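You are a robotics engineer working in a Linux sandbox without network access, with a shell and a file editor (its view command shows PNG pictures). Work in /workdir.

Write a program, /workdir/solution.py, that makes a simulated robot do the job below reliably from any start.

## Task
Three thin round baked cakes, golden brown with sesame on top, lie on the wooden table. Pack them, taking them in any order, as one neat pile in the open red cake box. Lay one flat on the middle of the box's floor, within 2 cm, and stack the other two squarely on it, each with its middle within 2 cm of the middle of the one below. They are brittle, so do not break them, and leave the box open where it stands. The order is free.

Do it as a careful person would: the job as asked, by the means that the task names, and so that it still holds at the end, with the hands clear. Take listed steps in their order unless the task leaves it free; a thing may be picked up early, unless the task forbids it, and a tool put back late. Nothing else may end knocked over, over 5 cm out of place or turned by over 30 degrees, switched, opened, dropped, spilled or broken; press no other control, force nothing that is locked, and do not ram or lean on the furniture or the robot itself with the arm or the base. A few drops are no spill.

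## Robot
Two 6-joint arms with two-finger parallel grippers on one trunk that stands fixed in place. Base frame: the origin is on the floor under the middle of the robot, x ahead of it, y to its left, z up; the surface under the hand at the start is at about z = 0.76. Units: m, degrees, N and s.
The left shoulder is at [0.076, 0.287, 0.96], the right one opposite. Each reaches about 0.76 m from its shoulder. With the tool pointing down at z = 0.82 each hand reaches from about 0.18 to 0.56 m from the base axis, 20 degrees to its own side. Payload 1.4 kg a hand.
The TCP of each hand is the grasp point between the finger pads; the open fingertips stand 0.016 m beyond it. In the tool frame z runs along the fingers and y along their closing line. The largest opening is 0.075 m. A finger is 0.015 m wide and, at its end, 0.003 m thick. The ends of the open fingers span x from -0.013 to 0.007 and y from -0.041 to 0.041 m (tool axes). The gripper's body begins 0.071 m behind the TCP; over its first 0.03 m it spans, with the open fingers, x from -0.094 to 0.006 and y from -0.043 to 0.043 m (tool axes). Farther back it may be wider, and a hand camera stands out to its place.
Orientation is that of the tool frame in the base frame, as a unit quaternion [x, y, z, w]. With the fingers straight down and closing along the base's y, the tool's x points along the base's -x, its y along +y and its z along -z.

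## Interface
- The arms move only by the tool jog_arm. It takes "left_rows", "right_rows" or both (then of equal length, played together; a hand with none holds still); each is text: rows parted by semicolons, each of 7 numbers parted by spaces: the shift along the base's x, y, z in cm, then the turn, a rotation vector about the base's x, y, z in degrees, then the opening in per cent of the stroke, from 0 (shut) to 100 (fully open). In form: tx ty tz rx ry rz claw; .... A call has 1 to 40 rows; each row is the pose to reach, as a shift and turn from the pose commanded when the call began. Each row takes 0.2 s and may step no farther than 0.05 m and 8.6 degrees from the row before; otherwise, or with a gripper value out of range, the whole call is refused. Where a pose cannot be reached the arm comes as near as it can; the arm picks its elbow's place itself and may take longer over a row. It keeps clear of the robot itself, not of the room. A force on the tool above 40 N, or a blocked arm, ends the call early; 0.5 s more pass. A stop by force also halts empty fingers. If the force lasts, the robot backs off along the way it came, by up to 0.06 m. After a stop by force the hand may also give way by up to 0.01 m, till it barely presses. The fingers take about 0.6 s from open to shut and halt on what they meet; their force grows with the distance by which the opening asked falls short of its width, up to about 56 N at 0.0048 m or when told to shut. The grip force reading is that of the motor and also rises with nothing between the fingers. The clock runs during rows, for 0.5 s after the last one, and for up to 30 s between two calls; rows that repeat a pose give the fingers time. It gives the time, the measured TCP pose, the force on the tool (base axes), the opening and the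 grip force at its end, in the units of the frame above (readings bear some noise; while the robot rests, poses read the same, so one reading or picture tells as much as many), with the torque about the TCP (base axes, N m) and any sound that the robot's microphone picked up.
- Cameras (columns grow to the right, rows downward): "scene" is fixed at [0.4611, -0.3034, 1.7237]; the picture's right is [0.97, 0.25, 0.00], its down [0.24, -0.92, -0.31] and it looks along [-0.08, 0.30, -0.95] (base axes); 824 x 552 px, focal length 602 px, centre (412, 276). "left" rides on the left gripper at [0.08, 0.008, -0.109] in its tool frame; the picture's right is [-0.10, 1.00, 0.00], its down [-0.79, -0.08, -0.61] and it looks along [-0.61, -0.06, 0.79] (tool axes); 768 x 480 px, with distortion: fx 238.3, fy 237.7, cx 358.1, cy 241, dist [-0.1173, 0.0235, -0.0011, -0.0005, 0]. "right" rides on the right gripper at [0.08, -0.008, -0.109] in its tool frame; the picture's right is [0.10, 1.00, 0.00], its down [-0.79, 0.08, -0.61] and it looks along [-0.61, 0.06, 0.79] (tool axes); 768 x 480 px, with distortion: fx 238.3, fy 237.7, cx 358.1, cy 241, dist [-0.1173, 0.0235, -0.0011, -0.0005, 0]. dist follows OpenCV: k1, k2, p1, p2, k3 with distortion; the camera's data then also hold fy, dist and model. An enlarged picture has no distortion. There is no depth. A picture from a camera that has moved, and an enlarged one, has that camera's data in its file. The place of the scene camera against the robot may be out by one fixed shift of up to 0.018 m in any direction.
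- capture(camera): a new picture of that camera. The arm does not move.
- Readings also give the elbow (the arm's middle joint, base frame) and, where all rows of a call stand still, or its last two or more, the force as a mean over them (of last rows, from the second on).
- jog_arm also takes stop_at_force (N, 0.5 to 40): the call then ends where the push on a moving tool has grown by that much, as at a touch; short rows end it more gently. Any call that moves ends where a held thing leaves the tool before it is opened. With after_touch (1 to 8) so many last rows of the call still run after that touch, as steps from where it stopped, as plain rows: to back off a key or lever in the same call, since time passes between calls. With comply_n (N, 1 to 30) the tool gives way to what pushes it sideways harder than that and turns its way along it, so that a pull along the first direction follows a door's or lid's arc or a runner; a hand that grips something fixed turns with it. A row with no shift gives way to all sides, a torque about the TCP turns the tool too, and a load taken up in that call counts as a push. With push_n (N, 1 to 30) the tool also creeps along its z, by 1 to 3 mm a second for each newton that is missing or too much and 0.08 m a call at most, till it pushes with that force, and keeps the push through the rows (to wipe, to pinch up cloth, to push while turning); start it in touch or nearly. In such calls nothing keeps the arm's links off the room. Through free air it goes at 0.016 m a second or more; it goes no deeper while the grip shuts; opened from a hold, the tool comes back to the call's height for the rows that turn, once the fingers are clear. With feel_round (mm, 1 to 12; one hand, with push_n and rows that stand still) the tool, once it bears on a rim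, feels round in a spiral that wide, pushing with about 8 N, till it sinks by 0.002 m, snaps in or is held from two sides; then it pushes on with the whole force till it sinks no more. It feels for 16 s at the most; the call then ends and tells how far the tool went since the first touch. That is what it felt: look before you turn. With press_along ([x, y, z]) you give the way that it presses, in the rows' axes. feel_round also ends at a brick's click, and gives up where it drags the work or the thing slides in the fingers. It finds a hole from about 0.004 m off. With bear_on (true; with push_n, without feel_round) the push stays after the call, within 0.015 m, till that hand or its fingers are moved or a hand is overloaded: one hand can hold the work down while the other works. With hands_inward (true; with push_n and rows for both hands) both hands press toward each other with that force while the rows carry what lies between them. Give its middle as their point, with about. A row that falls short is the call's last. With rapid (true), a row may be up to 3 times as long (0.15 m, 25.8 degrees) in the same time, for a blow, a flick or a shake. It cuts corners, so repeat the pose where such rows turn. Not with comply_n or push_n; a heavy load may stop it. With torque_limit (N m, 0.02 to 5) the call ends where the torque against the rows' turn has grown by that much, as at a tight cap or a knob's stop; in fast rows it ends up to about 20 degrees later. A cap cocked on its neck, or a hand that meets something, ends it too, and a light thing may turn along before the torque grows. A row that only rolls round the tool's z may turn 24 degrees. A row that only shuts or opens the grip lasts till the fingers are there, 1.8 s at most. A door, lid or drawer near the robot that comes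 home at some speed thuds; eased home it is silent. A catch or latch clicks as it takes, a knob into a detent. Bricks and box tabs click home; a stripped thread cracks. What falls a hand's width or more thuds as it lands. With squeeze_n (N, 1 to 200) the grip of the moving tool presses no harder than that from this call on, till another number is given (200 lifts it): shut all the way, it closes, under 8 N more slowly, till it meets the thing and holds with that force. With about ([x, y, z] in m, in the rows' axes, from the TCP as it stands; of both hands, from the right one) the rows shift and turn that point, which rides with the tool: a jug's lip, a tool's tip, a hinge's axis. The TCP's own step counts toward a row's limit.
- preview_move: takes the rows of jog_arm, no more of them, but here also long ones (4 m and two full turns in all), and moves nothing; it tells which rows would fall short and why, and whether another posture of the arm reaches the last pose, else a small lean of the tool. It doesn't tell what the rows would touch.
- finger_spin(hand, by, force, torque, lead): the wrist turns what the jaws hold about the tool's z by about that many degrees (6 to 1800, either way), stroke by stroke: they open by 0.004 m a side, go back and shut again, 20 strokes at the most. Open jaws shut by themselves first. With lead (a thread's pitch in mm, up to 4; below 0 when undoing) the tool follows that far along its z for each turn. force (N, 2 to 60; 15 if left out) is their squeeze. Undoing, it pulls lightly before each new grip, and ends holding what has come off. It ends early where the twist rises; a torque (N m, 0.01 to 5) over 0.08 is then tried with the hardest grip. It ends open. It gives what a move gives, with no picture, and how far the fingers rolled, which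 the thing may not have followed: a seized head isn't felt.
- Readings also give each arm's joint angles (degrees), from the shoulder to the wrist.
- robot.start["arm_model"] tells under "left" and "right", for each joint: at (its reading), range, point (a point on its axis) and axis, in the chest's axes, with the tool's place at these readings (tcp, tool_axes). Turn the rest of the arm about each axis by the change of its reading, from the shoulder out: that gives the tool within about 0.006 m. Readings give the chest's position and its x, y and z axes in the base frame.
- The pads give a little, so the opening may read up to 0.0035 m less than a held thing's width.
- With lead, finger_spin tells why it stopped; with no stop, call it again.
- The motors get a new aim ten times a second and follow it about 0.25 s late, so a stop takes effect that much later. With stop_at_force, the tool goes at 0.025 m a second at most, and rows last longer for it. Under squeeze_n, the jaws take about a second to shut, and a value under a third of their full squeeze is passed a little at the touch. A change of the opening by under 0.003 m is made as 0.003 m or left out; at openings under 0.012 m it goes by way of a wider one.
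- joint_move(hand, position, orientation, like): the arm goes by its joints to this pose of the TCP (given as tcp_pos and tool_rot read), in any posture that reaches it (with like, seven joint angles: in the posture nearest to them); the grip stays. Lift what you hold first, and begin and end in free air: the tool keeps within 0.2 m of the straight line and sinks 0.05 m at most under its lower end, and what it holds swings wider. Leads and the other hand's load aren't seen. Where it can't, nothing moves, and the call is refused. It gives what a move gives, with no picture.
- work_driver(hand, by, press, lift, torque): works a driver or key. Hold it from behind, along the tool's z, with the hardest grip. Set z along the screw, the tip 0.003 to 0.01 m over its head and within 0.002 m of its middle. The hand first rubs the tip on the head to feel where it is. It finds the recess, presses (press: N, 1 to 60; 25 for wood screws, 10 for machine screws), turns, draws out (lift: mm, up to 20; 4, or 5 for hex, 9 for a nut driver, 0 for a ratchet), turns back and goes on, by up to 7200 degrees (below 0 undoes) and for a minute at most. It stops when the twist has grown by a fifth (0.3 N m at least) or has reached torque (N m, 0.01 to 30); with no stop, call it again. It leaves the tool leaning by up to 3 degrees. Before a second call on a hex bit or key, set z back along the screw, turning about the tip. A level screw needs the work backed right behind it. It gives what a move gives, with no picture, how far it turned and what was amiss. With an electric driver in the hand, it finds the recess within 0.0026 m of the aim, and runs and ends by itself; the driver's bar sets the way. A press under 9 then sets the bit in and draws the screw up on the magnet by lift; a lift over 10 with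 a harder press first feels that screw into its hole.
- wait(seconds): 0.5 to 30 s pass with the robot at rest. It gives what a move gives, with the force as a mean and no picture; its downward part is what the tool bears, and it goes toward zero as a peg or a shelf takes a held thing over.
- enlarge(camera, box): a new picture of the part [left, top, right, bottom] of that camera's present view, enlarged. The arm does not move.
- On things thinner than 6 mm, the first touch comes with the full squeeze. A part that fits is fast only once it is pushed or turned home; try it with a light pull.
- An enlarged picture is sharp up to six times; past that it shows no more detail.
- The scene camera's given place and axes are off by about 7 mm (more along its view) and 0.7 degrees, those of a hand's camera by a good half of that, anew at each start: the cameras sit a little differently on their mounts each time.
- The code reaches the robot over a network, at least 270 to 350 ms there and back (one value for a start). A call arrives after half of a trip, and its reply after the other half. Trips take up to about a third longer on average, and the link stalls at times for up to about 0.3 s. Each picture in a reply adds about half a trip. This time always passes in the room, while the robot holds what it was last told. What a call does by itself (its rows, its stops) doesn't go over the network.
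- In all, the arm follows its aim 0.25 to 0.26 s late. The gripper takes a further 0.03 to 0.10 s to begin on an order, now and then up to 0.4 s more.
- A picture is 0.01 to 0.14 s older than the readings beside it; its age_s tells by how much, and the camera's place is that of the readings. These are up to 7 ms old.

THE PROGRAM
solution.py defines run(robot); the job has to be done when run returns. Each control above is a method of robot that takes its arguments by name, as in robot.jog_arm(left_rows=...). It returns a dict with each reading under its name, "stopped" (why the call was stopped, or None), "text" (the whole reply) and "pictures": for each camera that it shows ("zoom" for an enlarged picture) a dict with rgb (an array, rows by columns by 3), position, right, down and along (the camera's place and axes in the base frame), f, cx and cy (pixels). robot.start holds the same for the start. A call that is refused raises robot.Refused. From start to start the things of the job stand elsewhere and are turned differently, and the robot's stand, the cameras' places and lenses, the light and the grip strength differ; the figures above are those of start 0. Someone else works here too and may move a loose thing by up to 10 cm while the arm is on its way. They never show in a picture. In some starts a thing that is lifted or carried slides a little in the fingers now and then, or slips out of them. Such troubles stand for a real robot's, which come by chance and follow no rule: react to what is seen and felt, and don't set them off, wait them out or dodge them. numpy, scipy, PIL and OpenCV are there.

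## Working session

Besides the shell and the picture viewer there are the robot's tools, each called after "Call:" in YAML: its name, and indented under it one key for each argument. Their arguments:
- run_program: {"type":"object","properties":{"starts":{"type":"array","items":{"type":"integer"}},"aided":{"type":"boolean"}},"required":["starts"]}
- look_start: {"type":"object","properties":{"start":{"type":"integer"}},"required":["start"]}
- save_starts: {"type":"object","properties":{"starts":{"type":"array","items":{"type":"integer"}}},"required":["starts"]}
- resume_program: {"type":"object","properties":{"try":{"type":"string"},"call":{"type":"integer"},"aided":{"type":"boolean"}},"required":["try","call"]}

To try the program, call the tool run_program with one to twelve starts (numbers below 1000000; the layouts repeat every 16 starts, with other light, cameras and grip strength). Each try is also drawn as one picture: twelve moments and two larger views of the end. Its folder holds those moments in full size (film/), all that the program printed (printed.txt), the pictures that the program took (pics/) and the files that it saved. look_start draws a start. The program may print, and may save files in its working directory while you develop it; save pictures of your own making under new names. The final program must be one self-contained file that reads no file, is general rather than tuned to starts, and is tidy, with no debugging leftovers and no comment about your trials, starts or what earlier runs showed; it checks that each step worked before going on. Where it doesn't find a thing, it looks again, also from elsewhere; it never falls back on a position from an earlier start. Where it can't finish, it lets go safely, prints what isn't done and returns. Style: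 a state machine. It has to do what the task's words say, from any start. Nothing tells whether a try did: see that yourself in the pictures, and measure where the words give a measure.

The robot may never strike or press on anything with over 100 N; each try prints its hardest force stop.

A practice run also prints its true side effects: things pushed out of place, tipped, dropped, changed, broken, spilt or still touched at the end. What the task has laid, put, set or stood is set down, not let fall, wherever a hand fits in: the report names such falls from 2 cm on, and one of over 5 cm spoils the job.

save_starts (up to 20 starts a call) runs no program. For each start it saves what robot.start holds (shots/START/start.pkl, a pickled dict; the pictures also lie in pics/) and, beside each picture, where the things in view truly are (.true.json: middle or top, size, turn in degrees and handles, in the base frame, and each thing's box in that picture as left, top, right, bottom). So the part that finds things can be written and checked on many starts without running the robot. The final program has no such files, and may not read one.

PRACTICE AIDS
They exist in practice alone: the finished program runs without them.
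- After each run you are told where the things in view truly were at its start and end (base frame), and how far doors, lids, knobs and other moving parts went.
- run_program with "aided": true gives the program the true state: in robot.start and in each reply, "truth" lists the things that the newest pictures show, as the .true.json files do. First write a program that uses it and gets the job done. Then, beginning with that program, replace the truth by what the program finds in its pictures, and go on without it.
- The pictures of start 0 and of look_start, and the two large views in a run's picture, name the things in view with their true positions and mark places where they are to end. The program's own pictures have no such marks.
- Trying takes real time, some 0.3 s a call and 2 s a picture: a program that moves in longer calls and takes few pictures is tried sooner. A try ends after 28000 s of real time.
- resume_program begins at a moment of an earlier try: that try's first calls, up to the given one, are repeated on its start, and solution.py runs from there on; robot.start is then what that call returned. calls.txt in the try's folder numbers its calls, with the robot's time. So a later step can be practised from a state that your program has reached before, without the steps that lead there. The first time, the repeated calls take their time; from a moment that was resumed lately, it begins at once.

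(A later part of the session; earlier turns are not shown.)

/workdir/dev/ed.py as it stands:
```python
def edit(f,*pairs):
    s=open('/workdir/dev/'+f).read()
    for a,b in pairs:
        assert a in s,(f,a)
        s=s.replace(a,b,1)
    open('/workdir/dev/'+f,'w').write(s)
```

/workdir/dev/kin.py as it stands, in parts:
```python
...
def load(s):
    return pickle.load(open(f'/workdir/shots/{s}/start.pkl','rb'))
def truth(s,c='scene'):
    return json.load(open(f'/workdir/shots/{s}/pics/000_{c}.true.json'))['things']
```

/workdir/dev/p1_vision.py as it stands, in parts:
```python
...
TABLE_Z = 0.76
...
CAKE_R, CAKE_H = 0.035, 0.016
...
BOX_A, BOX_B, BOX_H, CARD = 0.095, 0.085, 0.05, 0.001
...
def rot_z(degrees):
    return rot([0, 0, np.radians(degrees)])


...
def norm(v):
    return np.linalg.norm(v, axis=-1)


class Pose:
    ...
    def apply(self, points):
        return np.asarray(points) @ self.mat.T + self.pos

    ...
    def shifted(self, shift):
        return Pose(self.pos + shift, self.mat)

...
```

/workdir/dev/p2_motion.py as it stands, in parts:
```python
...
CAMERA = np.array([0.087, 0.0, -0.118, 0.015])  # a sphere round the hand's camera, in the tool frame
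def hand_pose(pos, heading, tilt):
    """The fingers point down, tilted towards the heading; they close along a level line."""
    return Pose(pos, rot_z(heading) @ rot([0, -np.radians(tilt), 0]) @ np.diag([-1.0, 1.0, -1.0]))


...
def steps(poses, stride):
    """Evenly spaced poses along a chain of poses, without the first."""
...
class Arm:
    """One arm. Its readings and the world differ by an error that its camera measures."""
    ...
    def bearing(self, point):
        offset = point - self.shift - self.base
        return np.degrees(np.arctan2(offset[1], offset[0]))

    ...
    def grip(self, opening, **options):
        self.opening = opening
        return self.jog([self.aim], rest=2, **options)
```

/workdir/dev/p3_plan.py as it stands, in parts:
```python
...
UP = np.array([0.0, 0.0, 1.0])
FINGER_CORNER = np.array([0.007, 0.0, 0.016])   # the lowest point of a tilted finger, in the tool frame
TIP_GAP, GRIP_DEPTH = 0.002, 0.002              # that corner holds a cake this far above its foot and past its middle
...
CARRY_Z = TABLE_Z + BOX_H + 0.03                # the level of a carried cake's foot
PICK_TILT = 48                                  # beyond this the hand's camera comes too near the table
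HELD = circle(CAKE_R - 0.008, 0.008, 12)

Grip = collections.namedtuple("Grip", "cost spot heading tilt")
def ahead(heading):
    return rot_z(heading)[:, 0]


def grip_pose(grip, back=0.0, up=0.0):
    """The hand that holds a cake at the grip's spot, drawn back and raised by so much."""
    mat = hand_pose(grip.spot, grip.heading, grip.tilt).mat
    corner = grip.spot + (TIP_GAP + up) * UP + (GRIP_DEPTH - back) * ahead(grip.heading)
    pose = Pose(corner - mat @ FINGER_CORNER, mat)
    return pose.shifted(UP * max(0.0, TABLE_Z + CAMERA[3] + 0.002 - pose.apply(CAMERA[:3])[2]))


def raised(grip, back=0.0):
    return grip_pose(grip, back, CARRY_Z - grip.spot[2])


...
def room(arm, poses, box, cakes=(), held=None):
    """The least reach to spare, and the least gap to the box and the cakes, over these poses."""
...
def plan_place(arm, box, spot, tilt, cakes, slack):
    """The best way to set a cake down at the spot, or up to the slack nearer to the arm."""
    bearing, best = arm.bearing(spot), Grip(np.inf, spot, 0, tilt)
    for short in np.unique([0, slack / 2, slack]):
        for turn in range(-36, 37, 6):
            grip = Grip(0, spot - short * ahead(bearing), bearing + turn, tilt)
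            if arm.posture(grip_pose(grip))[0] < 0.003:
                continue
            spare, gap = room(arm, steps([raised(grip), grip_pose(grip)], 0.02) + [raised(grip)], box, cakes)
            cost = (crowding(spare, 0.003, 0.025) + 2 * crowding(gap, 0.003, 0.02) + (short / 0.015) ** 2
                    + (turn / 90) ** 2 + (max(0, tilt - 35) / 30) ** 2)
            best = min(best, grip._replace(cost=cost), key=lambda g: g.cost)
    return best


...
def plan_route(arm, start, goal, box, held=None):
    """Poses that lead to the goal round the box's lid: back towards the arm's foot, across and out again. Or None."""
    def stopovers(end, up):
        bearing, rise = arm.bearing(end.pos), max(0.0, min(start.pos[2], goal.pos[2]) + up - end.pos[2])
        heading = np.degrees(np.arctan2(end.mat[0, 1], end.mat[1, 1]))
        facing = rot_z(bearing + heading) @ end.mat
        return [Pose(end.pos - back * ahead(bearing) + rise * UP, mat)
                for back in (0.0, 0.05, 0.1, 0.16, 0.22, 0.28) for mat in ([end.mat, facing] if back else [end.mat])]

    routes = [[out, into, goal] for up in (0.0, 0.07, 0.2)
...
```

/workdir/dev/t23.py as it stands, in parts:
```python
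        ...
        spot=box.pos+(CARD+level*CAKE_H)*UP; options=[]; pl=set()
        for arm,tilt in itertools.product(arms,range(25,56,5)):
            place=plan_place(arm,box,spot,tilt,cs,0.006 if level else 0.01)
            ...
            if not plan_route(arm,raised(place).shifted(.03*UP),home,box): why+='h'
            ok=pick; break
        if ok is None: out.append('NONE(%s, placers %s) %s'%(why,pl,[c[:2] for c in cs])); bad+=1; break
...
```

```bash
cd /workdir/dev && cat > t24.py <<'E'
import sys,time
exec(open('p1_vision.py').read()+open('p2_motion.py').read()+open('p3_plan.py').read())
from kin import load,truth
np.set_printoptions(precision=1,suppress=True,linewidth=200)
class R: pass
# best achievable min(spare,gap) per layout, level, slack, tilt
for s in (2,6,7,13,12,1):
    r=R(); r.start=load(s); tr=truth(s); b=[t for t in tr if t['name']=='cake box' and 'top' in t][0]
    box=Pose([*b['top'][:2],.76],rot_z(b['yaw']))
    for side in ('left','right'):
        arm=Arm(r,side)
        row=[]
        for level in (0,2):
          for tilt in (45,50,55,60,65,70):
            spot=box.pos+(CARD+level*CAKE_H)*UP; bearing=arm.bearing(spot); best=(-1,)
            for turn in range(-48,49,6):
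                g=Grip(0,spot,bearing+turn,tilt)
                sp,gap=room(arm,steps([raised(g),grip_pose(g)],0.02)+[raised(g)],box)
                sc=sp if gap>0.003 else -0.5+gap
                if sc>best[0]: best=(sc,sp,gap,turn)
            row.append('%d:%4.0f/%3.0f'%(tilt,1000*best[1],1000*best[2]))
          row.append('|')
        print(s,side[0],' '.join(row))
E
python3 t24.py
```

```text
2 l 45: -44/  6 50: -30/ 10 55:  -1/ 10 60:  27/  7 65:  31/  7 70:  28/  7 | 45: -32/ 10 50: -16/  8 55:  12/  5 60:  38/  5 65:  31/  7 70:  28/  7 |
2 r 45: -36/ 23 50: -15/ 22 55:   4/ 20 60:  21/ 23 65:  37/ 24 70:  51/ 24 | 45: -36/ 28 50: -15/ 27 55:   4/ 26 60:  21/ 25 65:  37/ 24 70:  51/ 24 |
6 l 45: -13/ 22 50:   7/ 22 55:  27/ 20 60:  44/ 22 65:  60/ 23 70:  74/ 24 | 45: -13/ 27 50:   7/ 26 55:  27/ 25 60:  44/ 24 65:  60/ 23 70:  74/ 24 |
6 r 45: -35/  3 50: -21/  6 55:   8/  6 60:  35/  6 65:  31/  5 70:  28/  5 | 45: -23/  7 50:  -7/  4 55:   8/  8 60:  35/  7 65:  31/  5 70:  28/  5 |
7 l 45: -35/ 16 50: -15/ 14 55:   4/ 11 60:  22/ 15 65:  38/ 20 70:  52/ 26 | 45: -35/ 30 50: -15/ 32 55:   4/ 29 60:  22/ 25 65:  38/ 21 70:  52/ 26 |
7 r 45: -57/  7 50: -31/  3 55: -14/  5 60:   3/  4 65:  19/  3 70:  32/  3 | 45: -51/  3 50: -31/  3 55: -14/  9 60:   3/  6 65:  19/  4 70:  32/  3 |
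13 l 45:   2/  8 50:  34/  4 55:  53/  5 60:  62/  4 65:  60/  3 70:  58/  3 | 45:  15/  4 50:  34/  8 55:  53/  9 60:  62/  6 65:  60/  4 70:  58/  3 |
13 r 45:   0/ 17 50:  21/ 14 55:  40/ 12 60:  58/ 15 65:  74/ 20 70:  88/ 26 | 45:   0/ 30 50:  21/ 32 55:  40/ 29 60:  58/ 26 65:  74/ 22 70:  88/ 26 |
12 l 45: -41/ 11 50:  -5/  4 55:  21/  4 60:  38/  3 65:  40/  8 70:  37/  8 | 45: -23/  6 50:  -5/  7 55:  21/  6 60:  38/  6 65:  50/  3 70:  37/  8 |
12 r 45:  29/ 20 50:  50/ 18 55:  69/ 17 60:  87/ 19 65:  95/ 23 70:  95/ 27 | 45:  29/ 29 50:  50/ 31 55:  69/ 32 60:  87/ 29 65:  95/ 25 70:  95/ 27 |
1 l 45:   7/ 24 50:  28/ 23 55:  47/ 20 60:  65/ 23 65:  81/ 25 70:  95/ 26 | 45:   7/ 28 50:  28/ 28 55:  47/ 27 60:  65/ 26 65:  81/ 25 70:  95/ 26 |
1 r 45:  -0/  1 50:  14/  3 55:  32/  3 60:  34/  3 65:  30/  4 70:  27/  4 | 45:  11/  5 50:  14/ 11 55:  32/  5 60:  34/  4 65:  30/  5 70:  27/  4 |
```

```bash
cd /workdir/dev && cat > t25.py <<'E'
import sys,time
exec(open('p1_vision.py').read()+open('p2_motion.py').read()+open('p3_plan.py').read())
from kin import load,truth
np.set_printoptions(precision=3,suppress=True,linewidth=200)
class R: pass
for s,pos,side,tilt in [(13,(.671,.087),'left',50),(2,(.67,.125),'left',55),(6,(.695,-.073),'right',55),(7,(.719,-.04),'right',55),(13,(.576,.095),'left',25),(1,(.602,-.099),'right',30),(13,(.646,.024),'left',50)]:
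    r=R(); r.start=load(s); tr=truth(s); b=[t for t in tr if t['name']=='cake box' and 'top' in t][0]
    box=Pose([*pos,.76],rot_z(b['yaw'])); arm=Arm(r,side); arm.shift=np.array([.015,0,0])
    pl=plan_place(arm,box,box.pos+CARD*UP,tilt,[],.01); home=hand_pose([0.27,arm.sign*0.52,1.0],arm.sign*40,15)
    print(s,side,'cost %.2f hd %.0f bearing %.0f'%(pl.cost,pl.heading,arm.bearing(box.pos)),'lid dir',box.mat[:2,1])
    for up in (0,.03):
        st=raised(pl).shifted(up*UP); rt=plan_route(arm,st,home,box)
        print('   ',up,np.array(room(arm,[st],box)),rt and [p.pos for p in rt])
        if rt is None: print('      straight back',[round(1000*room(arm,[st.shifted(-k*ahead(arm.bearing(st.pos)))],box)[1]) for k in np.arange(0,.3,.03)],
            'along heading',[round(1000*room(arm,[st.shifted(-k*ahead(pl.heading))],box)[1]) for k in np.arange(0,.3,.03)],
            'along lid',[round(1000*room(arm,[st.shifted(-k*box.mat[:,0]*np.sign(box.mat[0,0]))],box)[1]) for k in np.arange(0,.3,.03)])
E
python3 t25.py
```

```text
13 left cost 0.36 hd 10 bearing -20 lid dir [-0.242  0.97 ]
    0 [0.035 0.029] [array([0.618, 0.103, 1.058]), array([0.27 , 0.52 , 1.058]), array([0.27, 0.52, 1.  ])]
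    0.03 [0.028 0.026] None
      straight back [26, 9, -6, -7, 1, 29, 57, 74, 97, 122] along heading [26, 24, 22, 24, 38, 62, 85, 111, 138, 167] along lid [26, 26, 26, 29, 43, 67, 91, 117, 144, 172]
2 left cost 1.05 hd 20 bearing -16 lid dir [-0.515  0.857]
    0 [0.039 0.023] None
      straight back [23, 1, -11, -15, -3, 17, 25, 51, 79, 108] along heading [23, 17, 15, 15, 28, 42, 67, 95, 124, 153] along lid [23, 23, 26, 29, 37, 56, 80, 107, 135, 164]
    0.03 [0.039 0.022] None
      straight back [22, 1, -13, -14, 8, 21, 25, 49, 77, 106] along heading [22, 16, 11, 12, 30, 45, 69, 96, 124, 153] along lid [22, 22, 22, 28, 44, 68, 89, 114, 141, 168]
6 right cost 2.06 hd -16 bearing 20 lid dir [-0.515 -0.857]
    0 [0.015 0.02 ] None
      straight back [20, -3, -14, -16, -9, 9, 21, 49, 78, 105] along heading [20, 12, 7, 9, 19, 34, 60, 89, 118, 147] along lid [20, 20, 22, 28, 36, 54, 78, 105, 133, 162]
    0.03 [0.009 0.021] None
      straight back [21, -1, -17, -14, 3, 13, 19, 46, 75, 105] along heading [21, 13, 6, 6, 23, 36, 61, 89, 118, 147] along lid [21, 21, 21, 27, 41, 65, 87, 112, 139, 166]
7 right cost 1.56 hd 4 bearing 22 lid dir [-0.122 -0.993]
    0 [0.007 0.024] None
      straight back [24, 9, -2, -8, 0, 26, 56, 86, 114, 139] along heading [24, 18, 15, 15, 29, 43, 68, 96, 124, 154] along lid [24, 24, 27, 30, 37, 56, 81, 107, 136, 164]
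    0.03 [0.002 0.022] None
      straight back [22, 8, -3, -4, -4, 24, 54, 83, 113, 139] along heading [22, 17, 11, 13, 31, 46, 69, 96, 125, 154] along lid [22, 22, 22, 28, 44, 68, 89, 114, 141, 169]
13 left cost 0.02 hd -10 bearing -22 lid dir [-0.242  0.97 ]
    0 [0.034 0.031] None
      straight back [31, 15, -2, -10, -14, -14, -5, 20, 49, 78] along heading [31, 21, 9, -4, -6, -6, -5, 20, 50, 79] along lid [31, 33, 33, 33, 34, 46, 62, 78, 100, 123]
    0.03 [0.025 0.031] None
      straight back [31, 17, 1, -12, -16, -7, 6, 25, 52, 80] along heading [31, 22, 10, 0, -6, -7, 1, 21, 49, 79] along lid [31, 31, 31, 31, 36, 45, 58, 75, 98, 124]
1 right cost 1.37 hd -15 bearing 21 lid dir [-0.53  -0.848]
    0 [0.025 0.027] None
      straight back [27, 3, -12, -23, -29, -15, -16, 2, 30, 59] along heading [27, 18, 10, 3, 6, 9, 20, 46, 75, 104] along lid [27, 27, 27, 29, 36, 43, 58, 81, 104, 130]
    0.03 [0.016 0.026] None
      straight back [26, 5, -14, -17, -14, -6, -1, 6, 30, 59] along heading [26, 18, 11, 3, -4, 3, 23, 48, 75, 104] along lid [26, 26, 26, 26, 30, 39, 56, 79, 106, 132]
13 left cost 0.42 hd 10 bearing -26 lid dir [-0.242  0.97 ]
    0 [0.023 0.029] None
      straight back [29, 12, -6, -12, -3, 22, 38, 58, 84, 109] along heading [29, 27, 26, 25, 38, 59, 82, 109, 137, 165] along lid [29, 29, 29, 30, 39, 59, 84, 111, 139, 168]
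    0.03 [0.017 0.026] None
      straight back [26, 7, -8, -13, 7, 28, 40, 58, 83, 110] along heading [26, 24, 22, 24, 38, 62, 84, 110, 138, 166] along lid [26, 26, 26, 29, 43, 66, 91, 117, 144, 172]
```

```bash
cd /workdir/dev && cp p3_plan.py old_p3.py && cp p4_job.py old_p4.py && python3 - <<'E'
from ed import edit
edit('p3_plan.py',
('''        return [Pose(end.pos - back * ahead(bearing) + rise * UP, mat)
                for back in (0.0, 0.05, 0.1, 0.16, 0.22, 0.28) for mat in ([end.mat, facing] if back else [end.mat])]
''','''        ways = [back * ahead(bearing) for back in (0.05, 0.1, 0.16, 0.22, 0.28)]
        if norm((end.pos - box.pos)[:2]) < BOX_A:
            ways += [back * box.mat[:, 0] * np.sign(box.mat[:, 0] @ ahead(bearing)) for back in (0.1, 0.16, 0.22)]
        return [end.shifted(rise * UP)] + [Pose(end.pos - way + rise * UP, mat) for way in ways for mat in (end.mat, facing)]
'''),
('"""Poses that lead to the goal round the box\'s lid: back towards the arm\'s foot, across and out again. Or None."""',
 '"""Poses that lead to the goal, or None: back towards the arm\'s foot or along the lid, across, and out again."""'),
('''PICK_TILT = 48                                  # beyond this the hand's camera comes too near the table
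''','''PICK_TILT = 48                                  # beyond this the hand's camera comes too near the table
TILTS = (25, 30, 35, 40, 45, 50, 55, 58, 60)    # the more the hand tilts, the farther it reaches
'''),
('''                    + (turn / 90) ** 2 + (max(0, tilt - 35) / 30) ** 2)
''','''                    + (turn / 90) ** 2 + (max(0, tilt - 35) / 30) ** 2 + (headroom(grip) / 0.014) ** 2)
'''),
('''def grip_pose(grip, back=0.0, up=0.0):
    """The hand that holds a cake at the grip's spot, drawn back and raised by so much."""
    mat = hand_pose(grip.spot, grip.heading, grip.tilt).mat
    corner = grip.spot + (TIP_GAP + up) * UP + (GRIP_DEPTH - back) * ahead(grip.heading)
    pose = Pose(corner - mat @ FINGER_CORNER, mat)
    return pose.shifted(UP * max(0.0, TABLE_Z + CAMERA[3] + 0.002 - pose.apply(CAMERA[:3])[2]))
''','''def headroom(grip):
    """How far the hand must stay above its grip to keep its camera off the table."""
    camera = hand_pose(grip.spot + TIP_GAP * UP, grip.heading, grip.tilt).apply(CAMERA[:3] - FINGER_CORNER)
    return max(0.0, TABLE_Z + CAMERA[3] + 0.002 - camera[2])


def grip_pose(grip, back=0.0, up=0.0):
    """The hand that holds a cake at the grip's spot, drawn back and raised by so much."""
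    mat = hand_pose(grip.spot, grip.heading, grip.tilt).mat
    corner = grip.spot + (TIP_GAP + max(up, headroom(grip))) * UP + (GRIP_DEPTH - back) * ahead(grip.heading)
    return Pose(corner - mat @ FINGER_CORNER, mat)
'''))
edit('t23.py',("range(25,56,5)","TILTS"),("spot=box.pos+(CARD+level*CAKE_H)*UP;","spot=box.pos+(CARD+level*CAKE_H)*UP if not level else last+CAKE_H*UP+.3*(box.pos-last)*(1,1,0);"),("ok=pick; break","ok=pick; last=place.spot; break"))
E
python3 t25.py | grep -v straight
(OMP_NUM_THREADS=1 timeout 540 python3 t23.py 1 cake 80 > /tmp/f1.txt 2>&1 &) ; OMP_NUM_THREADS=1 timeout 540 python3 t23.py 2 box 80 > /tmp/f2.txt 2>&1; sleep 5; cut -c1-150 /tmp/f1.txt /tmp/f2.txt
```

```text
13 left cost 0.36 hd 10 bearing -20 lid dir [-0.242  0.97 ]
    0 [0.035 0.029] [array([0.51 , 0.047, 0.858]), array([0.27, 0.52, 1.  ]), array([0.27, 0.52, 1.  ])]
    0.03 [0.028 0.026] [array([0.51 , 0.047, 0.888]), array([0.27, 0.52, 1.  ]), array([0.27, 0.52, 1.  ])]
2 left cost 1.08 hd 20 bearing -16 lid dir [-0.515  0.857]
    0 [0.039 0.023] [array([0.526, 0.04 , 0.857]), array([0.27, 0.52, 1.  ]), array([0.27, 0.52, 1.  ])]
    0.03 [0.039 0.022] [array([0.526, 0.04 , 0.887]), array([0.27, 0.52, 1.  ]), array([0.27, 0.52, 1.  ])]
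6 right cost 2.10 hd -16 bearing 20 lid dir [-0.515 -0.857]
    0 [0.015 0.02 ] [array([0.551, 0.011, 0.857]), array([ 0.27, -0.52,  1.  ]), array([ 0.27, -0.52,  1.  ])]
    0.03 [0.009 0.021] [array([0.551, 0.011, 0.887]), array([ 0.27, -0.52,  1.  ]), array([ 0.27, -0.52,  1.  ])]
7 right cost 1.60 hd 4 bearing 22 lid dir [-0.122 -0.993]
    0 [0.007 0.024] [array([ 0.613, -0.028,  0.927]), array([ 0.27, -0.52,  1.  ]), array([ 0.27, -0.52,  1.  ])]
    0.03 [0.002 0.022] [array([ 0.613, -0.028,  0.887]), array([ 0.27, -0.52,  1.  ]), array([ 0.27, -0.52,  1.  ])]
13 left cost 0.02 hd -10 bearing -22 lid dir [-0.242  0.97 ]
    0 [0.034 0.031] [array([0.422, 0.056, 0.929]), array([0.27, 0.52, 1.  ]), array([0.27, 0.52, 1.  ])]
    0.03 [0.025 0.031] [array([0.422, 0.056, 0.959]), array([0.27, 0.52, 1.  ]), array([0.27, 0.52, 1.  ])]
1 right cost 1.37 hd -15 bearing 21 lid dir [-0.53  -0.848]
    0 [0.025 0.027] [array([ 0.462, -0.016,  0.929]), array([ 0.237, -0.483,  1.   ]), array([ 0.27, -0.52,  1.  ])]
    0.03 [0.016 0.026] [array([0.411, 0.016, 0.889]), array([ 0.27, -0.52,  1.  ]), array([ 0.27, -0.52,  1.  ])]
13 left cost 0.42 hd 10 bearing -26 lid dir [-0.242  0.97 ]
    0 [0.023 0.029] [array([ 0.485, -0.016,  0.858]), array([0.27, 0.52, 1.  ]), array([0.27, 0.52, 1.  ])]
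    0.03 [0.017 0.026] [array([ 0.485, -0.016,  0.888]), array([0.27, 0.52, 1.  ]), array([0.27, 0.52, 1.  ])]
1 [ 0.624 -0.047] 148.0 ['l50/0.4', 'l50/0.3', 'r58/1.8cccc'] 21s
7 [0.792 0.047] 173.0 ['NONE(, placers set()) [array([0.354, 0.097]), array([ 0.328, -0.035]), array([ 0.374, -0.135])]'] 0s
13 [0.671 0.087] 14.0 ['l50/0.4', 'l50/0.4', "NONE(i, placers {'l'}) [array([ 0.356, -0.311])]"] 4s
7 [0.758 0.019] 173.0 ['NONE(, placers set()) [array([0.354, 0.097]), array([ 0.328, -0.035]), array([ 0.374, -0.135])]'] 0s
14 [0.473 0.028] 146.0 ['l25/0.0', 'l40/0.5', "NONE(i, placers {'l'}) [array([ 0.336, -0.057])]"] 8s
box 4 of 80
```

```bash
cd /workdir/dev; cut -c1-150 /tmp/f1.txt; pgrep -af t23.py; sed -n 1,40p p3_plan.py
```

```text
1 [ 0.624 -0.047] 148.0 ['l50/0.4', 'l50/0.3', 'r58/1.8cccc'] 21s
cake 0 of 80


# ---------------------------------------------------------------- planning

UP = np.array([0.0, 0.0, 1.0])
FINGER_CORNER = np.array([0.007, 0.0, 0.016])   # the lowest point of a tilted finger, in the tool frame
TIP_GAP, GRIP_DEPTH = 0.002, 0.002              # that corner holds a cake this far above its foot and past its middle
RUN_UP = 0.025                                  # the fingers come down this far behind their grip, then slide in
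CARRY_Z = TABLE_Z + BOX_H + 0.03                # the level of a carried cake's foot
PICK_TILT = 48                                  # beyond this the hand's camera comes too near the table
TILTS = (25, 30, 35, 40, 45, 50, 55, 58, 60)    # the more the hand tilts, the farther it reaches
HELD = circle(CAKE_R - 0.008, 0.008, 12)

Grip = collections.namedtuple("Grip", "cost spot heading tilt")


def ahead(heading):
    return rot_z(heading)[:, 0]


def headroom(grip):
    """How far the hand must stay above its grip to keep its camera off the table."""
    camera = hand_pose(grip.spot + TIP_GAP * UP, grip.heading, grip.tilt).apply(CAMERA[:3] - FINGER_CORNER)
    return max(0.0, TABLE_Z + CAMERA[3] + 0.002 - camera[2])


def grip_pose(grip, back=0.0, up=0.0):
    """The hand that holds a cake at the grip's spot, drawn back and raised by so much."""
    mat = hand_pose(grip.spot, grip.heading, grip.tilt).mat
    corner = grip.spot + (TIP_GAP + max(up, headroom(grip))) * UP + (GRIP_DEPTH - back) * ahead(grip.heading)
    return Pose(corner - mat @ FINGER_CORNER, mat)


def raised(grip, back=0.0):
    return grip_pose(grip, back, CARRY_Z - grip.spot[2])


def crowding(margin, least, plenty):
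    """A cost that grows as a margin shrinks from plenty to the least that will do."""
    return np.inf if margin < least else (max(0.0, plenty - margin) / (plenty - least)) ** 2
```

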